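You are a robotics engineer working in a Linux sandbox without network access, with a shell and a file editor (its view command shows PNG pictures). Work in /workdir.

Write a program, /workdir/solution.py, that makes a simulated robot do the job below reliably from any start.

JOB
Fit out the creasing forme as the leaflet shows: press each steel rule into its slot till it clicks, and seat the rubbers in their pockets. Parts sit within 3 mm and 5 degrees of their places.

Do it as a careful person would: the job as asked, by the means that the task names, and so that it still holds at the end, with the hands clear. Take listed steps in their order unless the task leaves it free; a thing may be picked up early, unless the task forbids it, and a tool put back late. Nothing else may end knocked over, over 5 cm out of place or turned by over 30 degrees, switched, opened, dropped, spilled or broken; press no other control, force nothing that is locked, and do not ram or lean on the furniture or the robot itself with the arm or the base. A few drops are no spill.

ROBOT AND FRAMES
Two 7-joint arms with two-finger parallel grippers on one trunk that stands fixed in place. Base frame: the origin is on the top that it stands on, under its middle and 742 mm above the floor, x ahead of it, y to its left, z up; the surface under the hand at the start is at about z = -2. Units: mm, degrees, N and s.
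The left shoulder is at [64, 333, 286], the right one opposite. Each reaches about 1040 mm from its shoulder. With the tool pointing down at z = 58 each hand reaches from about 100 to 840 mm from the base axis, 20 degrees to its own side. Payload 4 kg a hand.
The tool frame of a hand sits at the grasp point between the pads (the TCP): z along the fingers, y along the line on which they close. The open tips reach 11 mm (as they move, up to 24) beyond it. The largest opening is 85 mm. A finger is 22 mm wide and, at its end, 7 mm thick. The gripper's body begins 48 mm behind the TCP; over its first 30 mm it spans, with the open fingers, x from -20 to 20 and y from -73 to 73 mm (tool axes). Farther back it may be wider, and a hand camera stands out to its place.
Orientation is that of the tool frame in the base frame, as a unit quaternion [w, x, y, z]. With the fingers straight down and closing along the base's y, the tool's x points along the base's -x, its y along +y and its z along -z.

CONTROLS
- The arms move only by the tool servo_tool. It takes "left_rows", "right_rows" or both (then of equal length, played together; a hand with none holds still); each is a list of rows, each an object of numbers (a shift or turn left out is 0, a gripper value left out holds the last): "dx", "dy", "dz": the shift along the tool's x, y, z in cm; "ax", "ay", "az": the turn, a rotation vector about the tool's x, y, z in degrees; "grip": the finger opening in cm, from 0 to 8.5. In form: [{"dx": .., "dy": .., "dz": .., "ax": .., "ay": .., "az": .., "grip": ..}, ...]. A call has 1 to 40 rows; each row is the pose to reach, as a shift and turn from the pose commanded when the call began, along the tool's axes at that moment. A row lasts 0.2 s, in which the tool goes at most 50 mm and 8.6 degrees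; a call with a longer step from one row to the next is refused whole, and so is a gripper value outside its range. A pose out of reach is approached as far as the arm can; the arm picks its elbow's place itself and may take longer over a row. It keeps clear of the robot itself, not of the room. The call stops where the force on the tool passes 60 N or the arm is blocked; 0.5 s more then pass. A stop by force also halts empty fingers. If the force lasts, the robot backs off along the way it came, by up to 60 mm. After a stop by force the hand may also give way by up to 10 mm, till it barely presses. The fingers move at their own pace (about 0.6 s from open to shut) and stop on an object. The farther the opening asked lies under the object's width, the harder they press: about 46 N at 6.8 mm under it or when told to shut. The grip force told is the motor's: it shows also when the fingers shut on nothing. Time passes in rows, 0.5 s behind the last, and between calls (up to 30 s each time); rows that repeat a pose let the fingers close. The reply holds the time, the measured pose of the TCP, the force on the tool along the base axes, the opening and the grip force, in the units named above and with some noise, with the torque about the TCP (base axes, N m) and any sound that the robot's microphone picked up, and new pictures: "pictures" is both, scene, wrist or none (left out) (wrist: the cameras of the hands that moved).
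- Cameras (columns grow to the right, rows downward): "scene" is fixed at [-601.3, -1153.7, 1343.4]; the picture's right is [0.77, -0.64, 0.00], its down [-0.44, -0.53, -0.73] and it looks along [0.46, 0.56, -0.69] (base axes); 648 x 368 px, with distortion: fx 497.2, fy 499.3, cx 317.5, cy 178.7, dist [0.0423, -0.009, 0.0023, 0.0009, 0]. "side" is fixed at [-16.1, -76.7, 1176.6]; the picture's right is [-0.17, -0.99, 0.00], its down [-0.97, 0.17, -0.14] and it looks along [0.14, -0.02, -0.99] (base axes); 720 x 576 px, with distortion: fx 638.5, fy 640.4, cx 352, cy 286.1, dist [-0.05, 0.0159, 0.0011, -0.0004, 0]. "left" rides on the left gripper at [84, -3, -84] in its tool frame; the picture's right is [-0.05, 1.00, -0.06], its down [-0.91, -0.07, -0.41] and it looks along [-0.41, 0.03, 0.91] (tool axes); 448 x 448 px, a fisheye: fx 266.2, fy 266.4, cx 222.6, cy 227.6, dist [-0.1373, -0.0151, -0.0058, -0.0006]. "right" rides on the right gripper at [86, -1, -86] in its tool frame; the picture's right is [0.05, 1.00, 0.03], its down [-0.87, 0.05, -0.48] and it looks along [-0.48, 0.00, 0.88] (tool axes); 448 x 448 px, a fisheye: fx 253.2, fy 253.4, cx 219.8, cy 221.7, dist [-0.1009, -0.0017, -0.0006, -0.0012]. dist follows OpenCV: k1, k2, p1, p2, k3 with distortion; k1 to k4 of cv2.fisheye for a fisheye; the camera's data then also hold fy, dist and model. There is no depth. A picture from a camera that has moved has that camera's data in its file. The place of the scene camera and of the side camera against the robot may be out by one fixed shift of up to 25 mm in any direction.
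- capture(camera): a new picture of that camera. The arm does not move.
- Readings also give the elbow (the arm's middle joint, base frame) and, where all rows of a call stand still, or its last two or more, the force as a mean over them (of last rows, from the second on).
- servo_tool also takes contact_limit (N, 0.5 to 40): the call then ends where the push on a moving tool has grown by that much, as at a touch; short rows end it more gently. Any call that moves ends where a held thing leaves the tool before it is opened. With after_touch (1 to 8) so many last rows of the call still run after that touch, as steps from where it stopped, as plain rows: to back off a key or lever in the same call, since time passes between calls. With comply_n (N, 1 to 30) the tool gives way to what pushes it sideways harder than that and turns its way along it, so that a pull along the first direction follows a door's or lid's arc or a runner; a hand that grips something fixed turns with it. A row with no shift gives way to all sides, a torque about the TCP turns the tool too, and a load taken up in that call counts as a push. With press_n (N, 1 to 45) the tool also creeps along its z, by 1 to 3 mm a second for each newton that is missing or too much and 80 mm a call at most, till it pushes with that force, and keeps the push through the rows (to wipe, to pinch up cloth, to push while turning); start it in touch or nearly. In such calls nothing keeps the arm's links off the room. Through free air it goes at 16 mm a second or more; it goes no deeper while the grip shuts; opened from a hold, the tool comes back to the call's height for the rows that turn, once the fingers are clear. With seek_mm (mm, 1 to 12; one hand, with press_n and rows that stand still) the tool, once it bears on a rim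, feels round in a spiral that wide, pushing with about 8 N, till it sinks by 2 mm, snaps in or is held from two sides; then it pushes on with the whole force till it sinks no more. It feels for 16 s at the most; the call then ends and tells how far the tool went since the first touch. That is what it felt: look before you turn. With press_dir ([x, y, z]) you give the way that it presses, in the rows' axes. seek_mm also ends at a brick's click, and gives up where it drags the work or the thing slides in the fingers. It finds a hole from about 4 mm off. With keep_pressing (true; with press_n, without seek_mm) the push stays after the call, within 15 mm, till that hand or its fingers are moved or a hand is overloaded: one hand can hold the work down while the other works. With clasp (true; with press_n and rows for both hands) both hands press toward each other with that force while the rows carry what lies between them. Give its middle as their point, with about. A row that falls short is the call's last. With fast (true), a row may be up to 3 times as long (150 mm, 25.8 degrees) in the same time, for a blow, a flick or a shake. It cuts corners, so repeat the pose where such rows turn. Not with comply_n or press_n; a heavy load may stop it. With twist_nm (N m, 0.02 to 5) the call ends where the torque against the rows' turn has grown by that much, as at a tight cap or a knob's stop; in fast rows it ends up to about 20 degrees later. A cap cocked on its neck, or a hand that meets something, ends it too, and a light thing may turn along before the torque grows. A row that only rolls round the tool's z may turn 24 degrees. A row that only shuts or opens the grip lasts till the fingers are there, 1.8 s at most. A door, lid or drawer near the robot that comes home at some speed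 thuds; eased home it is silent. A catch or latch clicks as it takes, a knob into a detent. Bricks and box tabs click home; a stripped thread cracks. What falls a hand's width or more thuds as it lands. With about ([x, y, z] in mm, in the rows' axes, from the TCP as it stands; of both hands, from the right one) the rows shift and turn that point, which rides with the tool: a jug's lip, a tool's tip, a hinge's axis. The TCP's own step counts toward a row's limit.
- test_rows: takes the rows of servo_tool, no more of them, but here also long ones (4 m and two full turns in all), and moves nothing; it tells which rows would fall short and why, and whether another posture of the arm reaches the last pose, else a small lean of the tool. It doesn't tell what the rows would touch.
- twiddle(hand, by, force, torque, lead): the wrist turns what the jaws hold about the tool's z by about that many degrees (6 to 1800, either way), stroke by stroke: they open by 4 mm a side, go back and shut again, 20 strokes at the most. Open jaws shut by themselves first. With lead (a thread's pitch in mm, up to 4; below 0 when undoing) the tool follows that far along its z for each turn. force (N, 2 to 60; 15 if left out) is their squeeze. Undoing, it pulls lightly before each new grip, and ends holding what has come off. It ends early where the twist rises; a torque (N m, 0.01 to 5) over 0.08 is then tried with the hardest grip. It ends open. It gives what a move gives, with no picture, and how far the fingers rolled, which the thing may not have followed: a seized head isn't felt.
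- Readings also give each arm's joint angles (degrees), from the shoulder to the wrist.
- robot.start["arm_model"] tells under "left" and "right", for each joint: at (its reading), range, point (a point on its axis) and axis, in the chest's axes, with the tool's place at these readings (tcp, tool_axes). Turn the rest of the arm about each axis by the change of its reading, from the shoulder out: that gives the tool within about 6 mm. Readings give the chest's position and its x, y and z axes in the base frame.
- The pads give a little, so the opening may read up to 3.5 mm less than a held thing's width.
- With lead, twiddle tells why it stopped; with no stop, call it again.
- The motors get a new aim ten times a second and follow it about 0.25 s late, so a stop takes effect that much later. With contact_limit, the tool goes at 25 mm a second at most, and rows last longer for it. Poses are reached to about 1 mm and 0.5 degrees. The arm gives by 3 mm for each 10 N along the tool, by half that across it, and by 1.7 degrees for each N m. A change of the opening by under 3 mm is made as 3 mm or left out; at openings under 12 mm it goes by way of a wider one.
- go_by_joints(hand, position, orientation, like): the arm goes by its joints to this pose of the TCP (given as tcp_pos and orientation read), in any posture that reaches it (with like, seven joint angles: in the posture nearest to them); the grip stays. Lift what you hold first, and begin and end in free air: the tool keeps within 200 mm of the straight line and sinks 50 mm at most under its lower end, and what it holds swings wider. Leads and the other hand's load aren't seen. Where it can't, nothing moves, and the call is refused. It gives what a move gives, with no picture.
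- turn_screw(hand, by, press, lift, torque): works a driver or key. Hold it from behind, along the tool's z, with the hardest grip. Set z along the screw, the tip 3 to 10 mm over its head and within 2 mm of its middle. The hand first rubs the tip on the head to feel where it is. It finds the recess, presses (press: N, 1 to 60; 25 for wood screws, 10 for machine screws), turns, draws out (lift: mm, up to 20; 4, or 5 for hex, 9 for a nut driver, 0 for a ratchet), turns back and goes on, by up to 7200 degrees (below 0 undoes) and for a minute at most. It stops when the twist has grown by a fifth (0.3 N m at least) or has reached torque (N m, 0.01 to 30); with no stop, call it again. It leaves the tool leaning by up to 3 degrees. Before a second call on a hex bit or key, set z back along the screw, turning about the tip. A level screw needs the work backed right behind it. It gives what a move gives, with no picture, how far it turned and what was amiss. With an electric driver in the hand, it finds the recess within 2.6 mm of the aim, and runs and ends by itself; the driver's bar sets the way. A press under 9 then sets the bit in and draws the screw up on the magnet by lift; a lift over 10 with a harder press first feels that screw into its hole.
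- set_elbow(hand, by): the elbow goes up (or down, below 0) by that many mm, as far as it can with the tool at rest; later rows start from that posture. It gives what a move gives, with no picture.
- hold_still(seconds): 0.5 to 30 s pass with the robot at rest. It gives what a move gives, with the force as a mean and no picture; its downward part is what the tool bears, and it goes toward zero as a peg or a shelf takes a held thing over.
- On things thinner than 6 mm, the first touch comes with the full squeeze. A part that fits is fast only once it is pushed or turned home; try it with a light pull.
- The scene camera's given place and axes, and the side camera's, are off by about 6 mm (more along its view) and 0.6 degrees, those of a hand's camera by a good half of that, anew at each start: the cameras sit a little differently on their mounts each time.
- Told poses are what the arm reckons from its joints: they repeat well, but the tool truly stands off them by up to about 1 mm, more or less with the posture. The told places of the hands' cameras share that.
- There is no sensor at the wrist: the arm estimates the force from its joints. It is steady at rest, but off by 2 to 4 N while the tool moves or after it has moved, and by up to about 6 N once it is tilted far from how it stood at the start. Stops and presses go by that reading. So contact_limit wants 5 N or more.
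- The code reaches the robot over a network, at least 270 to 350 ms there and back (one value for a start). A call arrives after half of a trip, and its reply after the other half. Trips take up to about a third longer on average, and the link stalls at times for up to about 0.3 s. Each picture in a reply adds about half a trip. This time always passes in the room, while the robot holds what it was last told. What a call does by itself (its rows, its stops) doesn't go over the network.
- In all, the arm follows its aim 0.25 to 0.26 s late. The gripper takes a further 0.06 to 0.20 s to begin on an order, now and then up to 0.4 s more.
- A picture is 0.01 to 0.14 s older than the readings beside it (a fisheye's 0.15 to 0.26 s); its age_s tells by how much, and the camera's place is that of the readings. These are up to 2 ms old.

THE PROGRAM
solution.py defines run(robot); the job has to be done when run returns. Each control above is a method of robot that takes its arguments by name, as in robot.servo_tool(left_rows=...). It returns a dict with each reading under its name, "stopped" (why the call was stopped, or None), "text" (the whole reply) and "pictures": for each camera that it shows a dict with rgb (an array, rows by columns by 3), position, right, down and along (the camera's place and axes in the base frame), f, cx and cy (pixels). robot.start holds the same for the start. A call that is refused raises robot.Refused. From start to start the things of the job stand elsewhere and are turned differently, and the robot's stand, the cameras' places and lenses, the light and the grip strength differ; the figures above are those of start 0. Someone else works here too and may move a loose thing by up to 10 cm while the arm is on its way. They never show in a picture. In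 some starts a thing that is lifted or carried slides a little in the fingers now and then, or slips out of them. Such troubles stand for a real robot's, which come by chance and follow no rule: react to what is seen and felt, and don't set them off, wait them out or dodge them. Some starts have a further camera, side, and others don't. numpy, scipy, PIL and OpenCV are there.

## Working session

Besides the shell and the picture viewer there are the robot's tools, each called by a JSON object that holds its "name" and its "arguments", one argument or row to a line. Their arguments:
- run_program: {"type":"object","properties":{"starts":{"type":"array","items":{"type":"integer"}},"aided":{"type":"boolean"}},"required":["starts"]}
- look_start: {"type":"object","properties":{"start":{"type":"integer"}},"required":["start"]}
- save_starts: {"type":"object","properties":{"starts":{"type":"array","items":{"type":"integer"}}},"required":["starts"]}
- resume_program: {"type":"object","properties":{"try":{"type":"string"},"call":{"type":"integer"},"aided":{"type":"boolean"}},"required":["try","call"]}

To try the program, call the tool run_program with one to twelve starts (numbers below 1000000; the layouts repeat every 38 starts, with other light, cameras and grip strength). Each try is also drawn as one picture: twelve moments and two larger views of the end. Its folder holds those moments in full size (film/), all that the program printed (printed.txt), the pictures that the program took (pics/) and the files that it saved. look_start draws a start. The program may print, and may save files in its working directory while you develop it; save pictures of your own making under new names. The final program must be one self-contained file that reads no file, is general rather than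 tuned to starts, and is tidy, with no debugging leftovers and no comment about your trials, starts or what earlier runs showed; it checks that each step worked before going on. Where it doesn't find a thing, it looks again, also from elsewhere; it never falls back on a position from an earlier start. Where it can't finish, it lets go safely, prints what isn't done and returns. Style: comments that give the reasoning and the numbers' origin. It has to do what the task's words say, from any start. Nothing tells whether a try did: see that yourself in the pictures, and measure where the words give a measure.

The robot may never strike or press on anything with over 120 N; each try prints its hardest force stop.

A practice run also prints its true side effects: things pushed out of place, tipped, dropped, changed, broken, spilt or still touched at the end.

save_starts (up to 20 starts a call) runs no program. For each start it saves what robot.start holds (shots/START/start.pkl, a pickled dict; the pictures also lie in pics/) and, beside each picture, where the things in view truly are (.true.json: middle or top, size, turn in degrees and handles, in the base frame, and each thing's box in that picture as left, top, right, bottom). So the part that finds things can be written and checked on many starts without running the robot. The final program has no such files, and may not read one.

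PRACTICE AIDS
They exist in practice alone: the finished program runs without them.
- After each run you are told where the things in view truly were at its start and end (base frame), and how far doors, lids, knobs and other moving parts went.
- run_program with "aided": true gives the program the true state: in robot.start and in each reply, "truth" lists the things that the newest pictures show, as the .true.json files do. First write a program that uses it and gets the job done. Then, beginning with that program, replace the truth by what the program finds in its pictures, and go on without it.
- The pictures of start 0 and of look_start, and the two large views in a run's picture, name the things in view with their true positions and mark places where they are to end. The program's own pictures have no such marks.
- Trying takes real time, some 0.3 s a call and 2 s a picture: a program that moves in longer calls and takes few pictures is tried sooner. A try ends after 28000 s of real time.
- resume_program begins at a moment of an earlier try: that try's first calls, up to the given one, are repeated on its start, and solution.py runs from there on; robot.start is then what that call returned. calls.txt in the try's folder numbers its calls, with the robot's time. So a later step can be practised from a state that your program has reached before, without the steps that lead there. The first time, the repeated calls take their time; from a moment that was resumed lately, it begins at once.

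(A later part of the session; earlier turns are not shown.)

```bash
cd /workdir && cat src/e_arm.py
```

```text
# The robot's fixed parts, measured in its pictures: both arm columns with their shoulders and
# foot plates, and the camera mast's foot, bracket and pole. A wall keeps arms from reaching round
# the back of the mast, where they would be caught.
FIXTURES = [Rod([0, 0, -40], [0, 0, 30], 57), Box([-5, 0, 80], np.eye(3), [170, 56, 70]),
            Rod([5, 0, 110], [-175, 0, 950], 22), Box([-574, 0, 425], turn([0, -12, 0]), [1000, 60, 2000])]
for column_y in (330, -330):
    FIXTURES += [Rod([60, column_y, -40], [60, column_y, 200], 47),
                 Box([60, column_y, -10], np.eye(3), [100, 100, 24])]
SHOULDERS = {side: Rod((SHOULDER - 35 * UP) @ mirror, SHOULDER @ mirror, 66)
             for side, mirror in MIRROR.items()}
PARKED = np.array([-76.0, 12, 0, 66, 0, 102, 0])  # swung out to its own side, the hand 450 mm up


def finger_balls(opening):
    """Balls (x, y, z, radius in the tool frame) that fill out the ends of both fingers."""
    half, tip = opening / 2, tip_reach(opening)
    balls = [(x, half + 3.5, tip - 3, 3.5) for x in (-8.5, -3, 3, 8.5)]
    balls += [(x, half + 7, tip - back, 7) for x in (-4.5, 4.5) for back in (14, 24, 34)]
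    return np.array([(x, sign * y, z, r) for x, y, z, r in balls for sign in (1, -1)])


def hand_balls(opening):
    """The same for finger links, palm, wrist and the two cameras on it."""
    half, tip = opening / 2, tip_reach(opening)
    pairs = [(0, half + 7, tip - 28, 12), (0, half + 20, tip - 55, 18), (0, 44 + half / 4, -57, 18),
             (0, 47, -85, 18), (0, 18, -68, 20), (55, 22, -160, 24)]
    balls = [(x, sign * y, z, r) for x, y, z, r in pairs for sign in (1, -1)]
    balls += [(0, 0, -112, 42), (-20, 0, -100, 33), (0, 0, -155, 46), (0, 0, -205, 45), (0, 0, -260, 48),
              (0, 0, -WRIST_TO_TCP, 56), (90, 0, -96, 26), (58, 0, -108, 16)]
    return np.array(balls)


def hand_boxes(position, axes, opening):
    """Fingers and palm, as they stand in the way of the hand's own camera or of the other hand."""
    tip, half = tip_reach(opening), opening / 2
    parts = [((0, sign * (half + 7), tip - 30), (23, 15, 60)) for sign in (1, -1)]
    parts += [((0, 0, tip - 85), (40, 150, 90))]
    return [Box(position + axes @ centre, axes, size) for centre, size in parts]


def body(side, joints):
    """An arm as an obstacle to the other one."""
    elbow, wrist, tcp, _ = forward(side, joints)
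    return [SHOULDERS[side], Rod(SHOULDER @ MIRROR[side], elbow, 55),
            Rod(elbow, wrist, 55), Rod(wrist, tcp + 0.25 * (wrist - tcp), 105)]


def clearance(balls, position, axes, obstacles):
    """Least distance from balls that ride on a tool pose (or rows of poses) to obstacles."""
    centres = np.asarray(position)[..., None, :] + balls[:, :3] @ np.swapaxes(axes, -1, -2)
    return np.min([(thing.distance(centres) - balls[:, 3]).min(-1) for thing in obstacles], 0)


class Arm:
    """One arm with its hand and camera. Its owner supplies the room's obstacles."""

    def __init__(self, robot, side, cell):
        self.robot, self.side, self.cell = robot, side, cell
        self.mount = np.zeros(6)
        self.forme = None  # the forme as this arm reckons it, once its camera is calibrated
        self.aim = None
        self.parked = False
        self.clicked = False  # set by any click heard in this arm's replies
        self.note(robot.start)

    def note(self, reply):
        """Takes in the readings. The aim is kept only while the tool really stands there."""
        w, x, y, z = reply[self.side + "_orientation"]
        self.position = np.array(reply[self.side + "_tcp_pos"])
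        self.axes = Rotation.from_quat([x, y, z, w]).as_matrix()
        self.joints = np.array(reply[self.side + "_joint angles"])
        self.force = np.array(reply[self.side + "_ft_force"])
        self.opening = max(reply[self.side + "_finger_gap"], 0.0)
        # The motor also shows its force when the fingers are shut on nothing.
        self.holds = reply[self.side + "_grip_force"] > 5 and self.opening > 1
        self.clicked |= any(sound in str(reply.get("heard")) for sound in ("snap", "click"))
        if self.aim is None or reply["stopped"] or not self.is_at(*self.aim, 1.0, 0.5):
            self.aim = self.position, self.axes
        debug_reply(self, reply)
        return reply

    def is_at(self, position, axes, mm, degrees):
        return norm(self.position - position) < mm and norm(turn_of(self.axes.T @ axes)) < degrees

    def play(self, rows, **options):
        return self.note(self.robot.servo_tool(**{self.side + "_rows": rows}, **options))

    def move(self, position, axes=None, step=20.0, **options):
        """Goes straight to a pose, by step mm in each row."""
        start, start_axes = self.aim
        axes = start_axes if axes is None else axes
        shift, swing = (position - start) @ start_axes, turn_of(start_axes.T @ axes)
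        count = int(np.clip(np.ceil(max(norm(shift) / step, norm(swing) / 6)), 1, 40))
        whole = np.r_[shift / 10, swing]
        rows = [dict(zip(("dx", "dy", "dz", "ax", "ay", "az"), (whole * k / count).tolist()))
                for k in range(1, count + 1)]
        self.aim, self.parked = (np.array(position, float), axes), False
        return self.play(rows, **options)

    def settle(self, position, axes, step=20.0, **options):
        """Goes straight to a pose and makes sure of it: falling short isn't told as a stop."""
        for _ in range(3):
            if self.move(position, axes, step, **options)["stopped"]:
                raise Trouble("the hand met something on its way")
            if self.is_at(position, axes, 1.0, 0.5):
                return
        if not self.is_at(position, axes, 2.0, 1.2):
            raise Trouble("the arm falls short of a pose")

    def grip(self, opening):
        self.play([{"grip": float(np.clip(opening / 10, 0, 8.5))}] * 2)

    def touch(self, position, axes=None):
        """Creeps towards a pose, and tells whether something was met on the way."""
        return bool(self.move(position, axes, 1.0, contact_limit=6)["stopped"])

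    def pushing(self, force):
        """The options of a call that pushes straight down, however the tool leans."""
        return {"press_n": force, "press_dir": (-self.axes[2]).tolist()}

    def press(self, force, **options):
        self.aim = None
        self.play([{}] * 5, **self.pushing(force), **options)

    def bear(self, force):
        """Shifts the motors' aim so that the tool bears straight down with about this force.

        The arm gives by 0.2 mm/N sideways and 0.4 mm/N or more upwards, but not squarely: a plain
        push also leans on the slot's wall with a quarter of its force, which jams a rule.
        """
        shift = (self.force - force * UP) * [0.2, 0.2, 0.4] @ self.axes / 10
        self.aim = None
        self.play([dict(zip(("dx", "dy", "dz"), (shift * k / 3).tolist())) for k in (1, 2, 3, 3, 3)])

    def ease(self):
        """A push leaves the motors' aim deep under the tool; the next move would start from there."""
        self.press(3)

    def back_off(self):
        """Takes the fingertips straight up, well over all that lies on the bench."""
        self.aim = self.position, self.axes
        self.move(np.r_[self.position[:2], max(self.position[2], self.cell.low_things().top + 75)], step=10)

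    def look(self):
        reply = self.robot.capture(camera=self.side)
        debug_picture(self, reply)
        return View(reply["pictures"][self.side], hand_boxes(self.position, self.axes, self.opening)).correct(self.mount)

    def room_around(self, joints, balls, room):
        """Least distance of this arm, at rows of joint angles, from the robot and the room."""
        elbow, wrist, tcp, axes = forward(self.side, joints)
        hand = clearance(balls, tcp, axes, room + FIXTURES + [SHOULDERS[self.side]])
        shoulder = SHOULDER @ MIRROR[self.side]
        links = np.stack([shoulder + t * (elbow - shoulder) for t in (0.4, 0.6, 0.8, 1.0)]
                         + [elbow + t * (wrist - elbow) for t in (0.25, 0.5, 0.75)])
        arm = np.min([thing.distance(links) for thing in room + FIXTURES[:4]], (0, 1)) - 65
        return np.minimum(hand, arm)

    def posture_for(self, positions, axes, opening, carried_from=None):
        """The easiest posture that serves all positions: (cost, joints at the first) or None.

        The way there counts for more if a part is carried along it, from the given joint angles.
        """
        joints = np.array([postures(self.side, position, axes) for position in positions])
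        slack = joint_room(joints).min(0)
        usable = (slack.min(1) > 2) & (np.ptp(joints, axis=0).max(1) < 75)
        if not usable.any():
            return None
        joints, slack = joints[:, usable], slack[usable]
        room = self.cell.tall_things() + body(OTHER[self.side], PARKED)
        free = self.room_around(joints, hand_balls(opening), room).min(0)
        cost = (np.maximum(0, 1 - slack / [25, 15, 25, 10, 25, 15, 25]) ** 2).sum(1) * 3
        cost += 6 * np.maximum(0, 1 - free / 35) ** 2 + (SWIVEL[usable] / 70) ** 2
        # A straight shoulder or wrist makes the joints spin for a small move of the tool.
        cost += np.maximum(0, 1 - abs(joints[..., [1, 5]]).min(0) / 18).sum(1) * 2
        way = joints[0] - self.joints if carried_from is None else 2.5 * (joints[0] - carried_from)
        cost += (abs(way) / ([300] * 6 + [600])).max(1) + abs(joints[0, :, 2]) / 300
        cost[free < 4] = np.inf
        best = cost.argmin()
        return (cost[best], joints[0, best]) if np.isfinite(cost[best]) else None

    def go_easiest(self, choices, hover=0.0):
        """Goes over the easiest of several (cost, position, axes), and tells which pose that is."""
        best = np.inf, None, None
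        for cost, position, axes in sorted(choices, key=lambda choice: choice[0]):
            found = cost < best[0] and self.posture_for([position + hover * UP, position], axes, self.opening)
            if found and cost + found[0] < best[0]:
                best = cost + found[0], found[1], (position, axes)
        if best[1] is None:
            raise Trouble("a place is out of reach")
        self.travel(best[1])
        return best[2]

    def route(self, goal):
        """Joint angles to pass through so that hand and load stay clear of everything."""
        tip = tip_reach(self.opening)
        balls = np.vstack([hand_balls(self.opening), [(x, 0, tip + 4, 18) for x in (-35, 0, 35)]])
        other = self.cell.arms[OTHER[self.side]]
        room = self.cell.tall_things() + [self.cell.low_things()] + body(other.side, other.joints)

        wanted = min(20, self.room_around(np.array([self.joints, goal]), balls, room).min() - 3)

        def corners(vias):
            return [self.joints, *np.clip(vias.reshape(2, 7), JOINT_MIN, JOINT_MAX), goal]

        def merit(vias):
            """Above zero for a clear way, and the higher the shorter and lower the hand's path is."""
            ends = corners(vias)
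            path = np.vstack([np.linspace(a, b, int(abs(b - a).max() / 3) + 2) for a, b in zip(ends, ends[1:])])
            lack = np.maximum(wanted - self.room_around(path, balls, room), 0).sum()
            tcp = forward(self.side, path)[2]
            effort = norm(np.diff(tcp, axis=0)).sum() + 2 * tcp[:, 2].max() + 3 * len(path)
            return 1e4 * (lack == 0) - 5 * lack - effort

        def raised(joints, share):
            """Part of the way to an upright upper arm with the hand hanging high."""
            high = joints * [1, 0, 1, 0, 1, 0, 1] + [0, 0, 0, 80, 0, 95 * np.sign(joints[5]), 0]
            return joints + share * (high - joints)
        shares = sorted(itertools.product((0, 0.06, 0.2, 0.5, 1), repeat=2), key=sum)
        plain = np.array([np.r_[raised(self.joints, first), raised(goal, second)] for first, second in shares])
        for vias in plain[:9 if self.holds else None]:
            if merit(vias) > 0:
                debug("route", *shares[np.flatnonzero((plain == vias).all(1))[0]], 0, wanted)
                return corners(vias)
        scattered = np.repeat(plain, 12, 0) + np.random.default_rng(0).normal(0, 25, (12 * len(plain), 14))
        vias, best = narrow_in(lambda rows: [merit(row) for row in rows],
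                               np.vstack([plain, scattered, np.tile(PARKED, 2)]), 12, 5)
        debug("route searched", best - 1e4, 1, wanted, max(map(merit, plain)) - 1e4, self.holds)
        if best < 0:
            raise Trouble("no clear way for the arm")
        return corners(vias)

    def travel(self, goal):
        """Goes to a posture by the joints, in legs on which the tool keeps near a straight line."""
        corners = self.route(goal)
        self.parked = False
        for start, end in zip(corners, corners[1:]):
            if abs(end - start).max() > 1:
                self.leg(start, end)

    def leg(self, start, end):
        """One stretch of a route, halved while it curves or while the robot won't take it."""
        _, _, path, axes = forward(self.side, np.linspace(start, end, 13))
        off_line = Rod(path[0], path[-1] + 1e-3, 0).distance(path).max()
        if off_line < 90 and path[:, 2].min() > min(path[0, 2], path[-1, 2]) - 30:
            try:
                return self.go_by_joints(path[-1], axes[-1], end)
            except self.robot.Refused:
                debug("REFUSED", path[-1], start, end)
                if abs(end - start).max() < 15:  # so short a way is the same by the tool's rows
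                    return self.settle(path[-1], axes[-1], 15)
        self.leg(start, (start + end) / 2)
        self.leg((start + end) / 2, end)

    def go_by_joints(self, position, axes, joints):
        x, y, z, w = Rotation.from_matrix(axes).as_quat().tolist()
        reply = self.robot.go_by_joints(hand=self.side, position=position.tolist(),
                                        orientation=[w, x, y, z], like=joints.tolist())
        self.aim = position, axes
        if self.note(reply)["stopped"] or not self.is_at(position, axes, 8, 4):
            raise Trouble("the arm was stopped on its way")
        if abs(self.joints - joints).max() > 25: debug("OTHER POSTURE", joints, self.joints)
```

```bash
cd /workdir && cat src/h_job.py | head -420
```

```text
# ---------------------------------------------------------------- the job

TRIES = 15  # for one part; after a slip it may take several to drag it clear and right it


class Job:
    def __init__(self, robot):
        self.robot, self.cell = robot, Cell(robot)
        self.arm = None  # the one that last dealt with the present part
        self.tried = []  # every pick for the present seat: (the part's place, arm, grip)

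    def tries_at(self, part):
        return [(arm, grip) for place, arm, grip in self.tried if norm(place - part.centre) < 12]

    def penalty(self, part, arm, grip):
        """Steers away from what has failed with a part that is still at the same place."""
        return sum(0.5 * (old_arm is arm) + 0.7 * (old.yaw == grip.yaw) + 0.7 * (old.pitch == grip.pitch)
                   for old_arm, old in self.tries_at(part))

    def take(self, offer, arm, grip, joints):
        """Looks at a part once more from right above it, grips it and lifts it."""
        cell, self.arm = self.cell, arm
        debug("PLAN", grip.kind, arm.side, offer.part.centre, offer.part.axes[2], grip.quarter, grip.yaw, grip.pitch, grip.picking[0], grip.opening)
        # The fingers may hide a part from here. That is no loss if it was only just searched out.
        searched_out = bool(self.tries_at(offer.part)) or not offer.slot and cell.sighted[offer.thing][1] == 0
        self.tried.append((offer.part.centre, arm, grip))
        cell.make_room_for(arm)
        arm.grip(grip.opening)
        arm.travel(joints)
        # Should anything go amiss from here on, the thing has to be found anew.
        del cell.sighted[offer.thing]
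        known = offer.thing.moved((arm.forme.table - cell.forme.table) * UP)
        seen = refit(arm.look(), known, cell.screens(arm.forme)) or (searched_out and known)
        if not seen:
            raise Trouble("a part isn't where it was")
        part = racked_rules(seen)[offer.slot[1]] if offer.slot else seen
        position, axes = grip.pose(part, True)
        out = UP - axes[2, 1] * axes[:, 1]  # upwards in the plane of the pads
        arm.settle(position + (grip.depth + 8) * out, axes, contact_limit=10)
        on_support = grip.pinch and arm.touch(position - 6 * out, axes)
        if not grip.pinch:
            arm.settle(position, axes, 3, contact_limit=10)
        if offer.slot:
            cell.emptied.add(offer.slot)
        arm.grip(grip.width - 4.5)  # on a rule's faces this is the hardest grip
        if not arm.holds or abs(arm.opening - grip.width) > 2.5:
            raise Trouble("the fingers missed a part")
        if offer.slot:
            cell.record(arm, seen)
        if on_support:  # then the tips span the rule's thickness, whatever the camera said
            position = position + ((arm.position - position) @ out + part.size[1]) * out
        # The pads centre the part; along them it stays as the hand happened to stand.
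        error = (arm.position - position) @ axes * [1, 0, 1]
        grip.holding = grip.holding[0] + grip.holding[1] @ error, grip.holding[1]
        for height, step in ((14, 3), (HOVER, 10)):
            if arm.move(position + height * UP, axes, step)["stopped"] or not arm.holds:
                raise Trouble("a part slipped as it was lifted")

    def hand_over(self, giver, held):
        """Passes a rule that was picked up flat or upside down to the other hand, by its top edge."""
        taker = self.cell.arms[OTHER[giver.side]]
        if not taker.forme:
            raise Trouble("it takes both hands to right a rule")
        grip, gives, takes = plan_hand_over(self.cell, giver, held, taker)
        taker.grip(grip.opening)
        giver.travel(gives)
        taker.travel(takes)
        position, axes = grip.pose(held.part_in(giver))
        waiting = taker.position
        try:
            taker.settle(position - 25 * axes[:, 2], axes, contact_limit=10)
            taker.settle(position, axes, 3, contact_limit=10)
            taker.grip(0)
        finally:
            if not taker.holds:
                taker.move(waiting)
                self.cell.make_room_for(giver)
        if not taker.holds:
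            raise Trouble("the other hand missed a rule")
        self.arm = taker
        giver.grip(held.opening)
        giver.move(giver.position - 100 * giver.axes[:, 2], step=10)
        self.cell.make_room_for(taker)
        return taker, grip

    def press_home(self, arm):
        """Pushes on a rule, no harder than it takes to click."""
        for force in (18, 28, 36, 42, 47, 51, 54, 54):  # at 60 N the robot stops by itself
            if not arm.clicked:
                arm.bear(force)
        arm.ease()
        arm.bear(3)

    def put(self, arm, grip):
        """Carries a part to the easiest free seat, feels it in and presses it home."""
        cell, kind = self.cell, grip.kind
        found = arm.holds and easiest_seat(cell, arm, grip, arm.joints)
        if not found:
            raise Trouble("a part can't be brought to a seat")
        _, joints, seat, flip = found
        arm.travel(joints)
        # The arm's own error changes with its posture, so the forme is measured again from here.
        forme = arm.forme.fitted(arm.look(), [0.4, 0.4, 0.01, 0.1, 1e-4], (2, 1.5), cell.filled)
        home = forme.seated(kind, seat)
        debug("SEAT", seat, home.centre - arm.forme.seated(kind, seat).centre)
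        position, axes = grip.pose(home.moved(0, flip).rolled(grip.quarter))
        depth = forme.scale * (SLOT_DEPTH if kind in RULES else POCKET_DEPTH)
        arm.settle(position + (depth + 6) * UP, axes, contact_limit=10)
        arm.clicked = False
        arm.touch(position - 3 * UP, axes)
        # A part may have slid down in the fingers, so sinking also tells that it has gone in.
        first = proud = arm.position[2] - position[2]
        for width in (4, 8):
            if arm.holds and proud > 0.45 * depth and first - proud < 0.5 * depth:
                arm.press(12, seek_mm=width)
                proud = arm.position[2] - position[2]
        debug("SHORT", kind, first, proud, (arm.position - position) @ axes)
        entered = proud < 0.7 * depth or first - proud > 0.5 * depth
        if not arm.holds or kind in RULES and not entered:
            raise Trouble("a part didn't get into its seat")
        if kind in RULES:
            self.press_home(arm)
        else:
            arm.press(12)
            arm.ease()
        arm.grip(grip.width + (12 if kind in RULES else 5))
        arm.move(arm.position + 15 * UP, step=4)
        arm.move(position + HOVER * UP, axes, 10)
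        if kind in RULES and not arm.clicked:
            self.press_on_edge(arm, home.moved(0, flip), grip)
        if kind in RULES and not arm.clicked:
            cell.record(arm, home.rolled(180))
            raise Trouble("a rule doesn't click, so it is taken to be upside down")
        if not entered:
            raise Trouble("a rubber wasn't felt to sink into its pocket")
        cell.filled[seat] = home

    def press_on_edge(self, arm, rule, grip):
        """A rule may slide up between the pads under the push; one finger's end on it can't slip."""
        arm.grip(0)
        top = np.r_[rule.centre[:2], rule.top]
        position, axes = tips_at(top + 3 * rule.axes[:, 1], rule.yaw + grip.yaw, grip.pitch)
        arm.settle(position + 12 * UP, axes, contact_limit=10)
        if arm.touch(position - 4 * UP, axes):
            self.press_home(arm)
        arm.move(position + HOVER * UP, axes, 10)

    def drag(self, part):
        """Draws a loose part that no grip fits into the open, under the shut fingertips."""
        cell, neighbours = self.cell, self.cell.neighbours(part)
        shift, lying = plan_drag(cell, part), part.resting()
        debug("DRAG", part.centre, part.axes[2], shift)
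        top = part.centre + UP / max(abs(lying.axes[2]) / lying.size * 2)
        top += 4 * (part.kind == "long") * part.axes[:, 2]  # beside the notch
        poses = [(pitch / 10, tips_at(top, part.yaw + yaw, pitch)) for yaw in range(0, 360, 45) for pitch in (0, 20, 45)]
        choices = [(cost + crowding((position + UP, axes), 0, neighbours), position, axes)
                   for cost, (position, axes) in poses]
        arms = [arm for arm in cell.ready_arms(top)
                if any(np.isfinite(choice[0]) and reach_for(arm, choice[1:], 0) for choice in choices)]
        del cell.sighted[part]
        if not arms:
            raise Trouble("a part is out of reach")
        arm = self.arm = arms[0]
        cell.make_room_for(arm)
        arm.grip(0)
        position, axes = arm.go_easiest(choices, HOVER)
        arm.settle(position + 12 * UP, axes, contact_limit=10)
        if arm.touch(position - 10 * UP, axes):
            # The part lags a little behind the fingers.
            arm.move(arm.position + 1.15 * shift, axes, 3, contact_limit=18, **arm.pushing(6))
            arm.ease()
        arm.back_off()
        cell.search(part.kind, arm.position)

    def fit_one(self, kind):
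        cell = self.cell
        debug_state(cell)
        offers = cell.offers(kind)
        # What has fallen goes first, as it may cover a seat or be in the way at a rack.
        offers = [offer for offer in offers if kind in RULES and not offer.slot
                  or cell.forme.boxes()[0].is_under(offer.part.centre)] or offers
        plans = [(plan_pick(cell, offer.part, self.penalty), offer) for offer in offers]
        plans = [(plan, offer) for plan, offer in plans if plan]
        if not plans:
            if offers[0].slot:
                raise Trouble("no hand can take a rule from its rack")
            return self.drag(offers[0].part)
        # The most awkward part goes while it has the most seats to choose from.
        (_, arm, grip, joints), offer = max(plans, key=lambda choice: choice[0][0] - 3 * choice[0][1].parked)
        self.take(offer, arm, grip, joints)
        if not grip.serves_seat:
            arm, grip = self.hand_over(arm, grip)
        self.put(arm, grip)

    def let_go(self):
        """Sets down whatever a hand still holds, and takes the hands clear of the work."""
        for arm in self.cell.arms.values():
            if arm.parked:
                continue
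            if arm.holds:
                arm.move(np.r_[arm.position[:2], self.cell.forme.table], step=3, contact_limit=6)
                arm.grip(arm.opening + 8)
            arm.back_off()

    def fill_a_seat(self, kind):
        """Fits one part of a kind. After a setback, the part is looked for and tried again."""
        cell, done, self.tried = self.cell, len(self.cell.filled), []
        for _ in range(TRIES):
            if not cell.offers(kind):
                cell.search(kind)
            if not cell.offers(kind):
                raise Trouble(f"a {NAME[kind]} can't be found")
            self.arm = None
            try:
                self.fit_one(kind)
            except (Trouble, self.robot.Refused) as trouble:
                print(f"Setback with a {NAME[kind]}: {trouble}")
                near = self.arm and self.arm.position + 25 * self.arm.axes[:, 2]
                self.let_go()
                cell.search(kind, near)
            if len(cell.filled) > done:
                return
        raise Trouble(f"too many setbacks with a {NAME[kind]}")

    def fit_all(self):
        """The leaflet's steps in their order; rubbers aren't clicked in, so they are measured."""
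        cell = self.cell
        cell.survey()
        for _ in range(len(SEATS) + 4):
            kinds = [kind for kind in RULES + RUBBERS if cell.free_seats(kind)]
            if not kinds:
                return
            cell.search(kinds[0])
            while cell.free_seats(kinds[0]):
                self.fill_a_seat(kinds[0])
            if kinds[0] in RUBBERS:
                cell.inspect_rubbers()


def run(robot):
  try:  # debug
    job = Job(robot)
    try:
        job.fit_all()
    except (Trouble, robot.Refused) as trouble:
        print(f"Stopped: {trouble}.")
        job.let_go()
    left = [f"{len(job.cell.free_seats(kind))} x {NAME[kind]}" for kind in SEATS if job.cell.free_seats(kind)]
    print("Not done: " + ", ".join(left) if left else "All rules are clicked in and all rubbers seated.")
  finally: debug_dump(robot)  # debug
```

```bash
cd /workdir && cat src/f_cell.py src/g_plan.py
```

```text
# ---------------------------------------------------------------- knowing the bench

# Where the left hand looks from 450 mm up; the right one does so in mirror image.
FIRST_LOOKS = [(360, 380), (130, 150), (470, 60)]
FURTHER_LOOKS = [(700, 330), (780, 60), (200, 520), (520, 540), (300, 200), (560, 200), (40, 60)]

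# A waiting part, the thing that tells its place (its rack, or itself) and its slot in that rack.
Offer = collections.namedtuple("Offer", "part thing slot")


class Cell:
    """What is known of the bench, and the looking and feeling that find it out."""

    def __init__(self, robot):
        self.robot = robot
        self.arms = {side: Arm(robot, side, self) for side in MIRROR}
        self.forme = self.leaflet = None
        self.sighted = {}  # each rack or loose part: (places it was seen from, how coarsely at best)
        self.emptied = set()  # racks' slots that hold no rule any more
        self.filled = {}  # each finished seat: its part
        self.last_seen = {}  # each kind: where a part of it last got away

    def tall_things(self):
        """Until the leaflet is found, it may stand anywhere ahead."""
        if self.leaflet is None:
            return [Box([950, 0, 0], np.eye(3), [1400, 3000, 600])]
        top = Box([0, 0, self.forme.table - 50], np.eye(3), [4000, 4000, 100])
        return self.leaflet + self.forme.surroundings() + [top]

    def low_things(self):
        """A slab over all that lies on the bench: racked and seated rules end 33 mm above it."""
        return Box([0, 0, self.forme.table if self.forme else 5], np.eye(3), [4000, 4000, 66])

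    def things(self, kind):
        """Those of a kind that were seen closely or from two places or more, the surest first."""
        votes = {box: len(places) + 9 * (coarseness == 0)
                 for box, (places, coarseness) in self.sighted.items() if box.kind == kind}
        count = 1 if kind in RACK_SIZE else len(self.free_seats(kind))
        return sorted((box for box in votes if votes[box] > 1), key=votes.get, reverse=True)[:count]

    def free_seats(self, kind):
        return [seat for seat in SEATS[kind] if seat not in self.filled]

    def racks(self):
        return [rack for name in RACK_SIZE for rack in self.things(name)]

    def rack_slots(self, kind):
        return [Offer(rule, rack, (kind, number)) for rack in self.racks()
                for number, rule in enumerate(racked_rules(rack)) if rule.kind == kind]

    def offers(self, kind):
        """The parts of a kind that wait to be fitted."""
        racked = [offer for offer in self.rack_slots(kind) if offer.slot not in self.emptied]
        return [Offer(part, part, None) for part in self.things(kind)] + racked

    def lacks(self, kind):
        return len(self.offers(kind)) < len(self.free_seats(kind))

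    def screens(self, forme, part=None):
        """The known things that may hide a part from a camera."""
        return self.leaflet + forme.boxes() + [box for box in self.filled.values() if box is not part]

    def neighbours(self, part):
        """All that a hand at this part could meet."""
        boxes = self.screens(self.forme) + self.racks() + FIXTURES
        boxes += [offer.part for kind in SEATS for offer in self.offers(kind)
                  if norm(offer.part.centre - part.centre) > 5]
        return [box for box in boxes if box.distance(part.centre) < 200] + self.tall_things()[-1:]

    def record(self, arm, box, places=frozenset(), coarseness=0.0):
        """Adds a sighting, by default a close and sure one. The finest one gives the pose."""
        box = box.moved((self.forme.table - arm.forme.table) * UP)
        for old in [old for old in self.sighted if old.kind == box.kind]:
            if norm(old.centre - box.centre) < 11:
                old_places, old_coarseness = self.sighted.pop(old)
                places = places | old_places
                if old_coarseness < coarseness:
                    box, coarseness = old, old_coarseness
        if self.forme.bench().is_under(box.centre):
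            self.sighted[box] = places, coarseness

    def take_in(self, arm, views, finders=(spot_racks, spot_rubbers)):
        for view, finder in itertools.product(views, finders):
            for box, share in finder(view, arm.forme, self.screens(arm.forme)):
                coarseness = view.grain(box.centre, box.axes.T[:2]).max() / share ** 3
                self.record(arm, box, {tuple(np.round(view.place / 30))}, coarseness)

    def make_room_for(self, arm):
        other = self.arms[OTHER[arm.side]]
        if not other.parked:
            other.travel(PARKED)
            other.parked = True

    def look_at(self, arm, point, distance, yaws=range(0, 360, 45), pitches=(15, 30, 45, 0, -15)):
        """A picture with the point in its free upper part; at a pitch of 15 it is from right above."""
        self.make_room_for(arm)
        sight = np.array([84, 0, -84]) + distance * np.array([-0.26, 0, 0.97])
        turns = [(abs(pitch - pitches[0]) / 15, tool_axes(yaw, pitch)) for yaw in yaws for pitch in pitches]
        try:
            arm.go_easiest([(cost, point - axes @ sight, axes) for cost, axes in turns])
        except (Trouble, self.robot.Refused) as trouble:
            debug("no view", point, trouble)
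            return []
        if arm.opening < 80:
            arm.grip(85)
        return [arm.look()]

    def look_round(self, spot, distance):
        """An arm and its pictures of a spot: from above, and from aside in two directions."""
        point = np.r_[spot[:2], self.forme.table + 15]
        for arm in self.ready_arms(point):
            views = self.look_at(arm, point, distance)
            if views:
                outwards = yaw_of(point - SHOULDER @ MIRROR[arm.side])
                for yaws in (np.array([45, 25, 70, -135]), np.array([-45, -25, -70, 135])):
                    views += self.look_at(arm, point, distance, outwards + yaws, (45, -15))
            if len(views) > 1:
                return arm, views
        return None, []

    def look_over(self, arm, places):
        return [view for x, y in places
                for view in self.look_at(arm, np.array([x, y, 0.0]) @ MIRROR[arm.side], 450)]

    def feel_height(self, arm, spots):
        """Touches one of the spots with shut fingertips and gives its height."""
        arm.grip(0)
        position, axes = arm.go_easiest([(pitch / 5, *tips_at(spot, yaw, pitch)) for spot in spots
                                         for yaw in range(0, 360, 45) for pitch in (0, 20, 40)], 65)
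        arm.move(position + 12 * UP, axes)
        if not arm.touch(position - 12 * UP, axes):
            raise Trouble("the fingers don't meet the forme")
        height = spots[0][2] + arm.position[2] - position[2]
        arm.move(position + 75 * UP, axes)
        return height

    def tune(self, arm, views):
        """Calibrates a hand's camera on the forme; cameras are poor at height, so that is felt."""
        outwards = yaw_of(self.forme.origin - SHOULDER @ MIRROR[arm.side])
        for y, distance, yaw, pitch in ((60, 230, -110, 0), (-60, 200, 0, 0), (0, 260, 0, 35), (0, 200, 110, 0)):
            views += self.look_at(arm, self.forme.point(0, y), distance, outwards + yaw + np.array([0, -20, 20]),
                                  pitch + np.array([0, 15, -15, -50]))
        seen = calibrate(views, self.forme, 8)[1]
        height = self.feel_height(arm, [seen.point(-88, 60), seen.point(88, -40)])
        arm.mount, arm.forme = calibrate(views, Forme(np.r_[seen.pose[:2], height, seen.pose[3:]]), 0.01)
        debug("FORME", arm.side, arm.forme.pose, arm.forme.scale, height - seen.pose[2])

    def survey(self):
        """Finds forme and leaflet from high up, calibrates both hands, and notes the parts."""
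        fixed = [View(picture) for name, picture in self.robot.start["pictures"].items() if name not in MIRROR]
        views = {side: [] for side in MIRROR}
        for arm in self.arms.values():
            arm.move(np.r_[arm.position[:2], max(arm.position[2], 400)], step=40)
        for places in (FIRST_LOOKS, FURTHER_LOOKS):
            for side, arm in self.arms.items():
                if arm.forme:
                    continue
                views[side] += self.look_over(arm, places)
                if self.leaflet is None:
                    fits = [(len(forme.measure(view, 1.5)[0]), forme) for view in views[side] + fixed
                            for forme in [spot_forme(view)] if forme]
                    self.forme = max(fits, key=lambda fit: fit[0], default=(0, None))[1]
                    self.leaflet = self.forme and find_leaflet(views[side] + fixed, self.forme)
                if self.leaflet is None:
                    continue
                try:
                    self.tune(arm, views[side])
                except (Trouble, self.robot.Refused) as trouble:
                    print(f"The {side} hand isn't ready yet: {trouble}")
                    arm.back_off()
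                    continue
                if len(self.ready_arms()) == 1:
                    self.forme = arm.forme
                views[side] = [view.correct(arm.mount) for view in views[side]]
                self.leaflet = find_leaflet(views[side], arm.forme) or self.leaflet
                self.take_in(arm, views[side])
        if not self.ready_arms():
            raise Trouble("the forme and its leaflet weren't found")

    def ready_arms(self, near=None):
        arms = [arm for arm in self.arms.values() if arm.forme]
        return arms if near is None else sorted(
            arms, key=lambda arm: abs(norm((near - SHOULDER @ MIRROR[arm.side])[:2]) - 420) + 100 * arm.parked)

    def note_fallen(self, arm, part):
        """Cameras are poor at height, so a part that seems close to its support is put on it."""
        tops = [box.top for box in arm.forme.boxes() + self.racks() if box.is_under(part.centre)]
        gap = max(tops, default=arm.forme.table) - (2 * part.centre[2] - part.top)
        self.record(arm, part.moved(gap * UP if abs(gap) < 5 else 0))

    def note_rubber(self, arm, rubber):
        """A rubber that was seen closely is either done, well within the job's limits, or loose."""
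        for seat in self.free_seats(rubber.kind):
            home = arm.forme.seated(rubber.kind, seat)
            if is_home(rubber, home):
                self.filled[seat] = home
                return
        self.note_fallen(arm, rubber)

    def look_for_rubber(self, kind, spot, may_follow=True):
        """How a rubber lies shows only in pictures centred on it, so one further off is followed."""
        arm, views = self.look_round(spot, 200)
        if not views:
            return
        known = [Box(box.centre, box.axes, box.size + 5)
                 for box in [*self.things(kind), *self.filled.values()] if box.kind == kind]
        screens = self.screens(arm.forme) + self.racks()
        found = {rubber: norm((rubber.centre - spot)[:2])
                 for rubber in fallen_rubbers(views, arm.forme, kind, screens, known + self.leaflet)}
        for rubber in sorted(found, key=found.get):
            if found[rubber] < 40:
                self.note_rubber(arm, rubber)
            elif found[rubber] < 160 and may_follow and self.lacks(kind):
                self.look_for_rubber(kind, rubber.centre, False)

    def look_for_rule(self, kind, spot):
        """Either the rack was moved, or a rule that has left it is neither fitted nor in sight."""
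        arm, views = self.look_round(spot, 220)
        if not views:
            return
        self.take_in(arm, views, [spot_racks])
        racked = len(SEATS[kind]) - sum(slot[0] == kind for slot in self.emptied)
        if racked + len(self.things(kind)) >= len(self.free_seats(kind)):
            return
        known = [offer.part for other in RULES for offer in self.offers(other)]
        known += [part for part in self.filled.values() if part.kind in RULES]
        empty = [offer for offer in self.rack_slots(kind) if offer.slot in self.emptied]
        slots = [offer.part for offer in empty] + [arm.forme.seated(kind, seat) for seat in self.free_seats(kind)]
        rule = fallen_rule(views, arm.forme, kind, spot, known, slots)
        if rule:
            self.note_fallen(arm, rule)

    def search(self, kind, near=None):
        """Looks at a spot, and then from more and more places until no part of a kind is missing."""
        look_closely = self.look_for_rule if kind in RULES else self.look_for_rubber
        if near is not None:
            self.last_seen[kind] = np.r_[near[:2], self.forme.table]
            look_closely(kind, near)
        middle = self.last_seen.get(kind, self.forme.origin)
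        mesh = (160 * (i * heading(0) + j * heading(60)) for i in range(-8, 9) for j in range(-8, 9))
        spots = [middle + step for step in sorted(mesh, key=norm) if self.forme.bench().is_under(middle + step)]
        first = 0 if near is None else 7  # that spot and the ring round it
        for spot in spots[1:first]:
            if self.lacks(kind):
                look_closely(kind, spot)
        for arm, place in itertools.product(self.ready_arms(middle), FURTHER_LOOKS + FIRST_LOOKS):
            if self.lacks(kind):
                self.take_in(arm, self.look_over(arm, [place]))
        for spot in spots[first:]:
            if self.lacks(kind):
                look_closely(kind, spot)

    def inspect_rubbers(self):
        """Measures the seated rubbers; one that is out of place counts as not done again."""
        arm, views = self.look_round(self.forme.origin, 250)
        for seat, part in list(self.filled.items()) if views else []:
            if part.kind in RUBBERS:
                home = arm.forme.seated(part.kind, seat)
                rubber, share = fit_outline(views, home, self.screens(arm.forme, part), (4, 2, 2), True)
                debug("INSPECT", seat, share, home.local(rubber.centre), turn_of(home.axes.T @ rubber.axes))
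                if share < 0.55 or not is_home(rubber.levelled(), home):
                    del self.filled[seat]
                    self.search(part.kind, home.centre)


# ---------------------------------------------------------------- choosing a grip

HOVER = 60.0  # lifts a part's foot well over all that lies on the bench


class Grip:
    """One way to hold a part, coming from the side that a roll by `quarter` degrees brings up.

    At a yaw of 90 or 270 degrees the hand takes the part by its ends.
    """

    def __init__(self, part, quarter, yaw, pitch, roll, shift, slack):
        self.kind, self.size, self.quarter, self.yaw, self.pitch = part.kind, part.size, quarter, yaw, pitch
        side = Box(np.zeros(3), np.eye(3), part.size).rolled(quarter)
        self.width, breadth = side.size[[0, 1] if yaw % 180 else [1, 0]]
        self.opening = self.width + slack
        self.serves_seat = quarter == 0 or part.kind in RUBBERS
        self.pinch = quarter % 180 != 0  # of a flat rule's edges, which is done by touch
        # The tips stay 3 mm over the board when the part is home; a tumbled rubber needs half of that.
        sunk = (SLOT_DEPTH if part.kind in RULES else POCKET_DEPTH) / SIZE[part.kind][2]
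        self.depth = 0 if self.pinch else part.size[2] * (1 - sunk) - (3 if abs(part.axes[2, 2]) > 0.7 else 1.5)
        point = (side.size[2] / 2 - self.depth) * UP + shift * heading(yaw)
        # A rolled hand rights the part between its pads as it lifts it.
        self.picking, self.holding = (tuple(side.axes @ value for value in tips_at(point, yaw, pitch, lean, self.width))
                                      for lean in (roll, 0))
        shares = np.linspace(-0.475, 0.475, 20)
        face = (shares[:, None, None] * breadth * heading(yaw) + shares[:, None] * side.size[2] * UP) @ side.axes.T
        x, _, z = np.moveaxis((face - self.holding[0]) @ self.holding[1], -1, 0)
        area = np.mean((abs(x) < 11) & (z < tip_reach(self.width) + 2 * self.pinch)) * breadth * side.size[2]
        area *= 8 if self.pinch else 1  # sharp edges bite into the pads
        # Little of the pads on the part is a weak hold, a lean towards the camera spoils its view,
        # and a roll twists the part where it stands.
        self.cost = ((120 / area if area > 18 else np.inf) + max(pitch / 18, -pitch / 9) + abs(shift) / (20 if self.pinch else 8)
                     + abs(roll) / (2 if part.kind in RULES else 4) + 18 / slack)

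    def pose(self, part, picking=False):
        """The tool's pose for a pose of the part."""
        position, axes = self.picking if picking else self.holding
        return part.centre + part.axes @ position, part.axes @ axes

    def part_in(self, arm):
        """The part's pose where an arm holds it."""
        axes = arm.axes @ self.holding[1].T
        return Box(arm.position - axes @ self.holding[0], axes, self.size, self.kind)


def crowding(pose, opening, neighbours):
    """A cost for how near fingers and hand come to other things; endless if they would touch."""
    fingers = clearance(finger_balls(opening), *pose, neighbours)
    hand = fingers > 0.3 and clearance(hand_balls(opening), *pose, neighbours)
    return np.inf if hand < 2 else max(0.0, 2.5 - fingers) * 1.5 + max(0.0, 1 - hand / 8)


def ways_to_grip(part):
    """Rows of quarter, yaw, pitch, roll, shift along the pads, and slack of the opening."""
    pitches, length = (0, 10, 20, 30, 45, -10, -20, -30), part.size[0]
    if part.kind in RUBBERS:
        # A rubber on its side is righted on its way: the hand leans one way first, then the other.
        quarters = [quarter for quarter in (0, 180) if part.rolled(quarter).axes[2, 2] > -0.3]
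        shifts = (length / 2 - 3) * np.array([0, 0.5, -0.5, 1, -1])
        return [*itertools.product(quarters, (0, 180), (*pitches, 60), (0, 10, -10, 20, -20), shifts, (12, 6)),
                *itertools.product(quarters, (90, 270), (*pitches, 60), [0], (0, 3, -3, 6, -6, 10, -10), (12, 6))]
    quarter = max((0, 90, 180, 270), key=lambda angle: part.rolled(angle).axes[2, 2])
    if quarter % 180 == 0:
        return itertools.product([quarter], (0, 180), pitches, (0, 3, -3, 6, -6, 9, -9, 13, -13), [0], [12])
    # A flat rule is pinched by its ends or near one of them, which leaves its middle to the other
    # hand. The hand leans so that one corner of each pad is lowest, 10 mm from the pad's middle.
    # That corner has to meet the rule's edge: if it is beyond the rule, the pad rides up onto it.
    corners = [(yaw, sign * (length / 2 - inset)) for yaw in (0, 180) for sign in (1, -1) for inset in (5, 11, 18)]
    corners += [(yaw, corner) for yaw in (90, 270) for corner in (6, 0, -6) if length < 72]
    return [(quarter, yaw, pitch, 0, corner + 10 * np.sign(pitch), slack)
            for yaw, corner in corners for pitch in (8, -8, 20) for slack in (10, 6)]


def grips_for(part, ways, neighbours):
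    """The grips for which there is room where the part is, as (cost, grip), cheapest first."""
    grips = [grip for grip in (Grip(part, *way) for way in ways) if np.isfinite(grip.cost)]
    rated = [(grip.cost + crowding(grip.pose(part, True), grip.opening, neighbours), grip) for grip in grips]
    return sorted((choice for choice in rated if np.isfinite(choice[0])), key=lambda choice: choice[0])


def reach_for(arm, pose, opening, carried_from=None):
    """(Cost, joints) to hover over a pose and go down to it, or None."""
    return arm.posture_for([pose[0] + HOVER * UP, pose[0]], pose[1], opening, carried_from)


def easiest_seat(cell, arm, grip, carried_from=None):
    """For a part in this grip: (cost, joints over the seat, seat, half turn or none), or None."""
    choices = []
    for seat in cell.free_seats(grip.kind):
        home = arm.forme.seated(grip.kind, seat)
        # A loose part on the forme is taken first, so it is the one in the hand by then.
        neighbours = [box for box in cell.neighbours(home) if box not in cell.things(grip.kind)]
        for flip in (0, 180):
            pose = grip.pose(home.moved(0, flip).rolled(grip.quarter))
            cost = crowding(pose, grip.width + 5, neighbours)
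            found = np.isfinite(cost) and reach_for(arm, pose, grip.opening, carried_from)
            if found:
                choices.append((cost + found[0], found[1], seat, flip))
    return min(choices, key=lambda choice: choice[0], default=None)


def counter_grips(rule, held):
    """The grips on a rule's top edge that one hand's fingers leave to the other hand."""
    ways = itertools.product([0], (0, 180), (0, 30), [0], (0, 6, -6, 12, -12), (26, 12))
    return grips_for(rule, ways, hand_boxes(*held.pose(rule), held.width))


def plan_pick(cell, part, penalty):
    """The easiest (cost, arm, grip, joints over the part) that leads on to a free seat, or None."""
    best = None
    grips = grips_for(part, ways_to_grip(part), cell.neighbours(part))
    for (cost, grip), arm in itertools.product(grips, cell.ready_arms()):
        bound = best[0] - 0.5 if best else np.inf
        cost += 0.5 * arm.parked + penalty(part, arm, grip)
        pick = cost < bound and reach_for(arm, grip.pose(part, True), grip.opening)
        if not pick or cost + pick[0] >= bound:
            continue
        put = easiest_seat(cell, arm, grip, pick[1]) if grip.serves_seat else next(iter(counter_grips(part, grip)), None)
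        if put and cost + pick[0] + put[0] < bound + 0.5:
            best = cost + pick[0] + put[0], arm, grip, pick[1]
    return best


def plan_hand_over(cell, giver, held, taker):
    """The taker's grip on a rule, the giver's joints, and the taker's 12 cm short of the rule."""
    rule, best = held.part_in(giver), (np.inf, None, None, None)
    tried = set()
    for cost, grip in counter_grips(rule, held):
        seat = (grip.yaw, grip.pitch) not in tried and easiest_seat(cell, taker, grip)
        tried.add((grip.yaw, grip.pitch))
        position, axes = grip.pose(rule)
        offset, turned = (position - giver.position) @ giver.axes, giver.axes.T @ axes
        # Both hands reach these low places between the shoulders in many directions.
        for axes, place in itertools.product(Rotation.random(300, random_state=0).as_matrix() if seat else [],
                                             np.array([[300, 0, 130], [380, 0, 170], [330, 0, 260]])):
            if max(axes[2, 2], (axes @ turned)[2, 2]) > 0.2:
                continue
            at, other = place + axes @ offset, axes @ turned
            gives = giver.posture_for([place, place - 100 * axes[:, 2]], axes, held.opening)
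            takes = gives and taker.posture_for([at - 120 * other[:, 2], at], other, grip.opening)
            total = cost + seat[0] + gives[0] + takes[0] + place[2] / 100 if takes else np.inf
            if total < best[0] and taker.room_around(takes[1], hand_balls(14), body(giver.side, gives[1])) > 0:
                best = total, grip, gives[1], takes[1]
    debug("HAND-OVER", best[0], best[1] and (best[1].yaw, best[1].pitch, best[1].holding[0]), best[2:])
    if best[1] is None:
        raise Trouble("the hands find no way to pass a rule")
    return best[1:]


def plan_drag(cell, part):
    """The shift that takes a part into the open soonest, if possible without leaving its support."""
    lying, neighbours = part.resting(), cell.neighbours(part)
    foot = np.r_[part.centre[:2], 2 * part.centre[2] - part.top]
    rim = [(x, y, 0) for x in np.linspace(-0.5, 0.5, 9) for y in (-0.5, 0, 0.5)]
    rim = foot + 3 * UP + (rim * lying.size) @ lying.axes.T * [1, 1, 0]
    walls = [box for box in neighbours if box.top > foot[2] + 3] + cell.leaflet
    choices = []
    for yaw, length in itertools.product(range(0, 360, 30), (20, 35, 55, 85, 120)):
        shift = length * heading(part.yaw + yaw)
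        path = rim + np.linspace(0, shift, length // 2)[:, None]
        room = np.min([wall.distance(path) for wall in walls], (0, 2))
        blocked = room.min() < min(room[0], 2) - 1
        falls = min(box.distance(foot + shift) for box in neighbours) > 4
        nearer = norm(foot - cell.forme.origin) - norm(foot + shift - cell.forme.origin)
        choices.append((20 * blocked + 2 * falls + length / 60 - min(room[-1], 25) / 4 - nearer / 100, shift))
    return min(choices, key=lambda choice: choice[0])[1]
```

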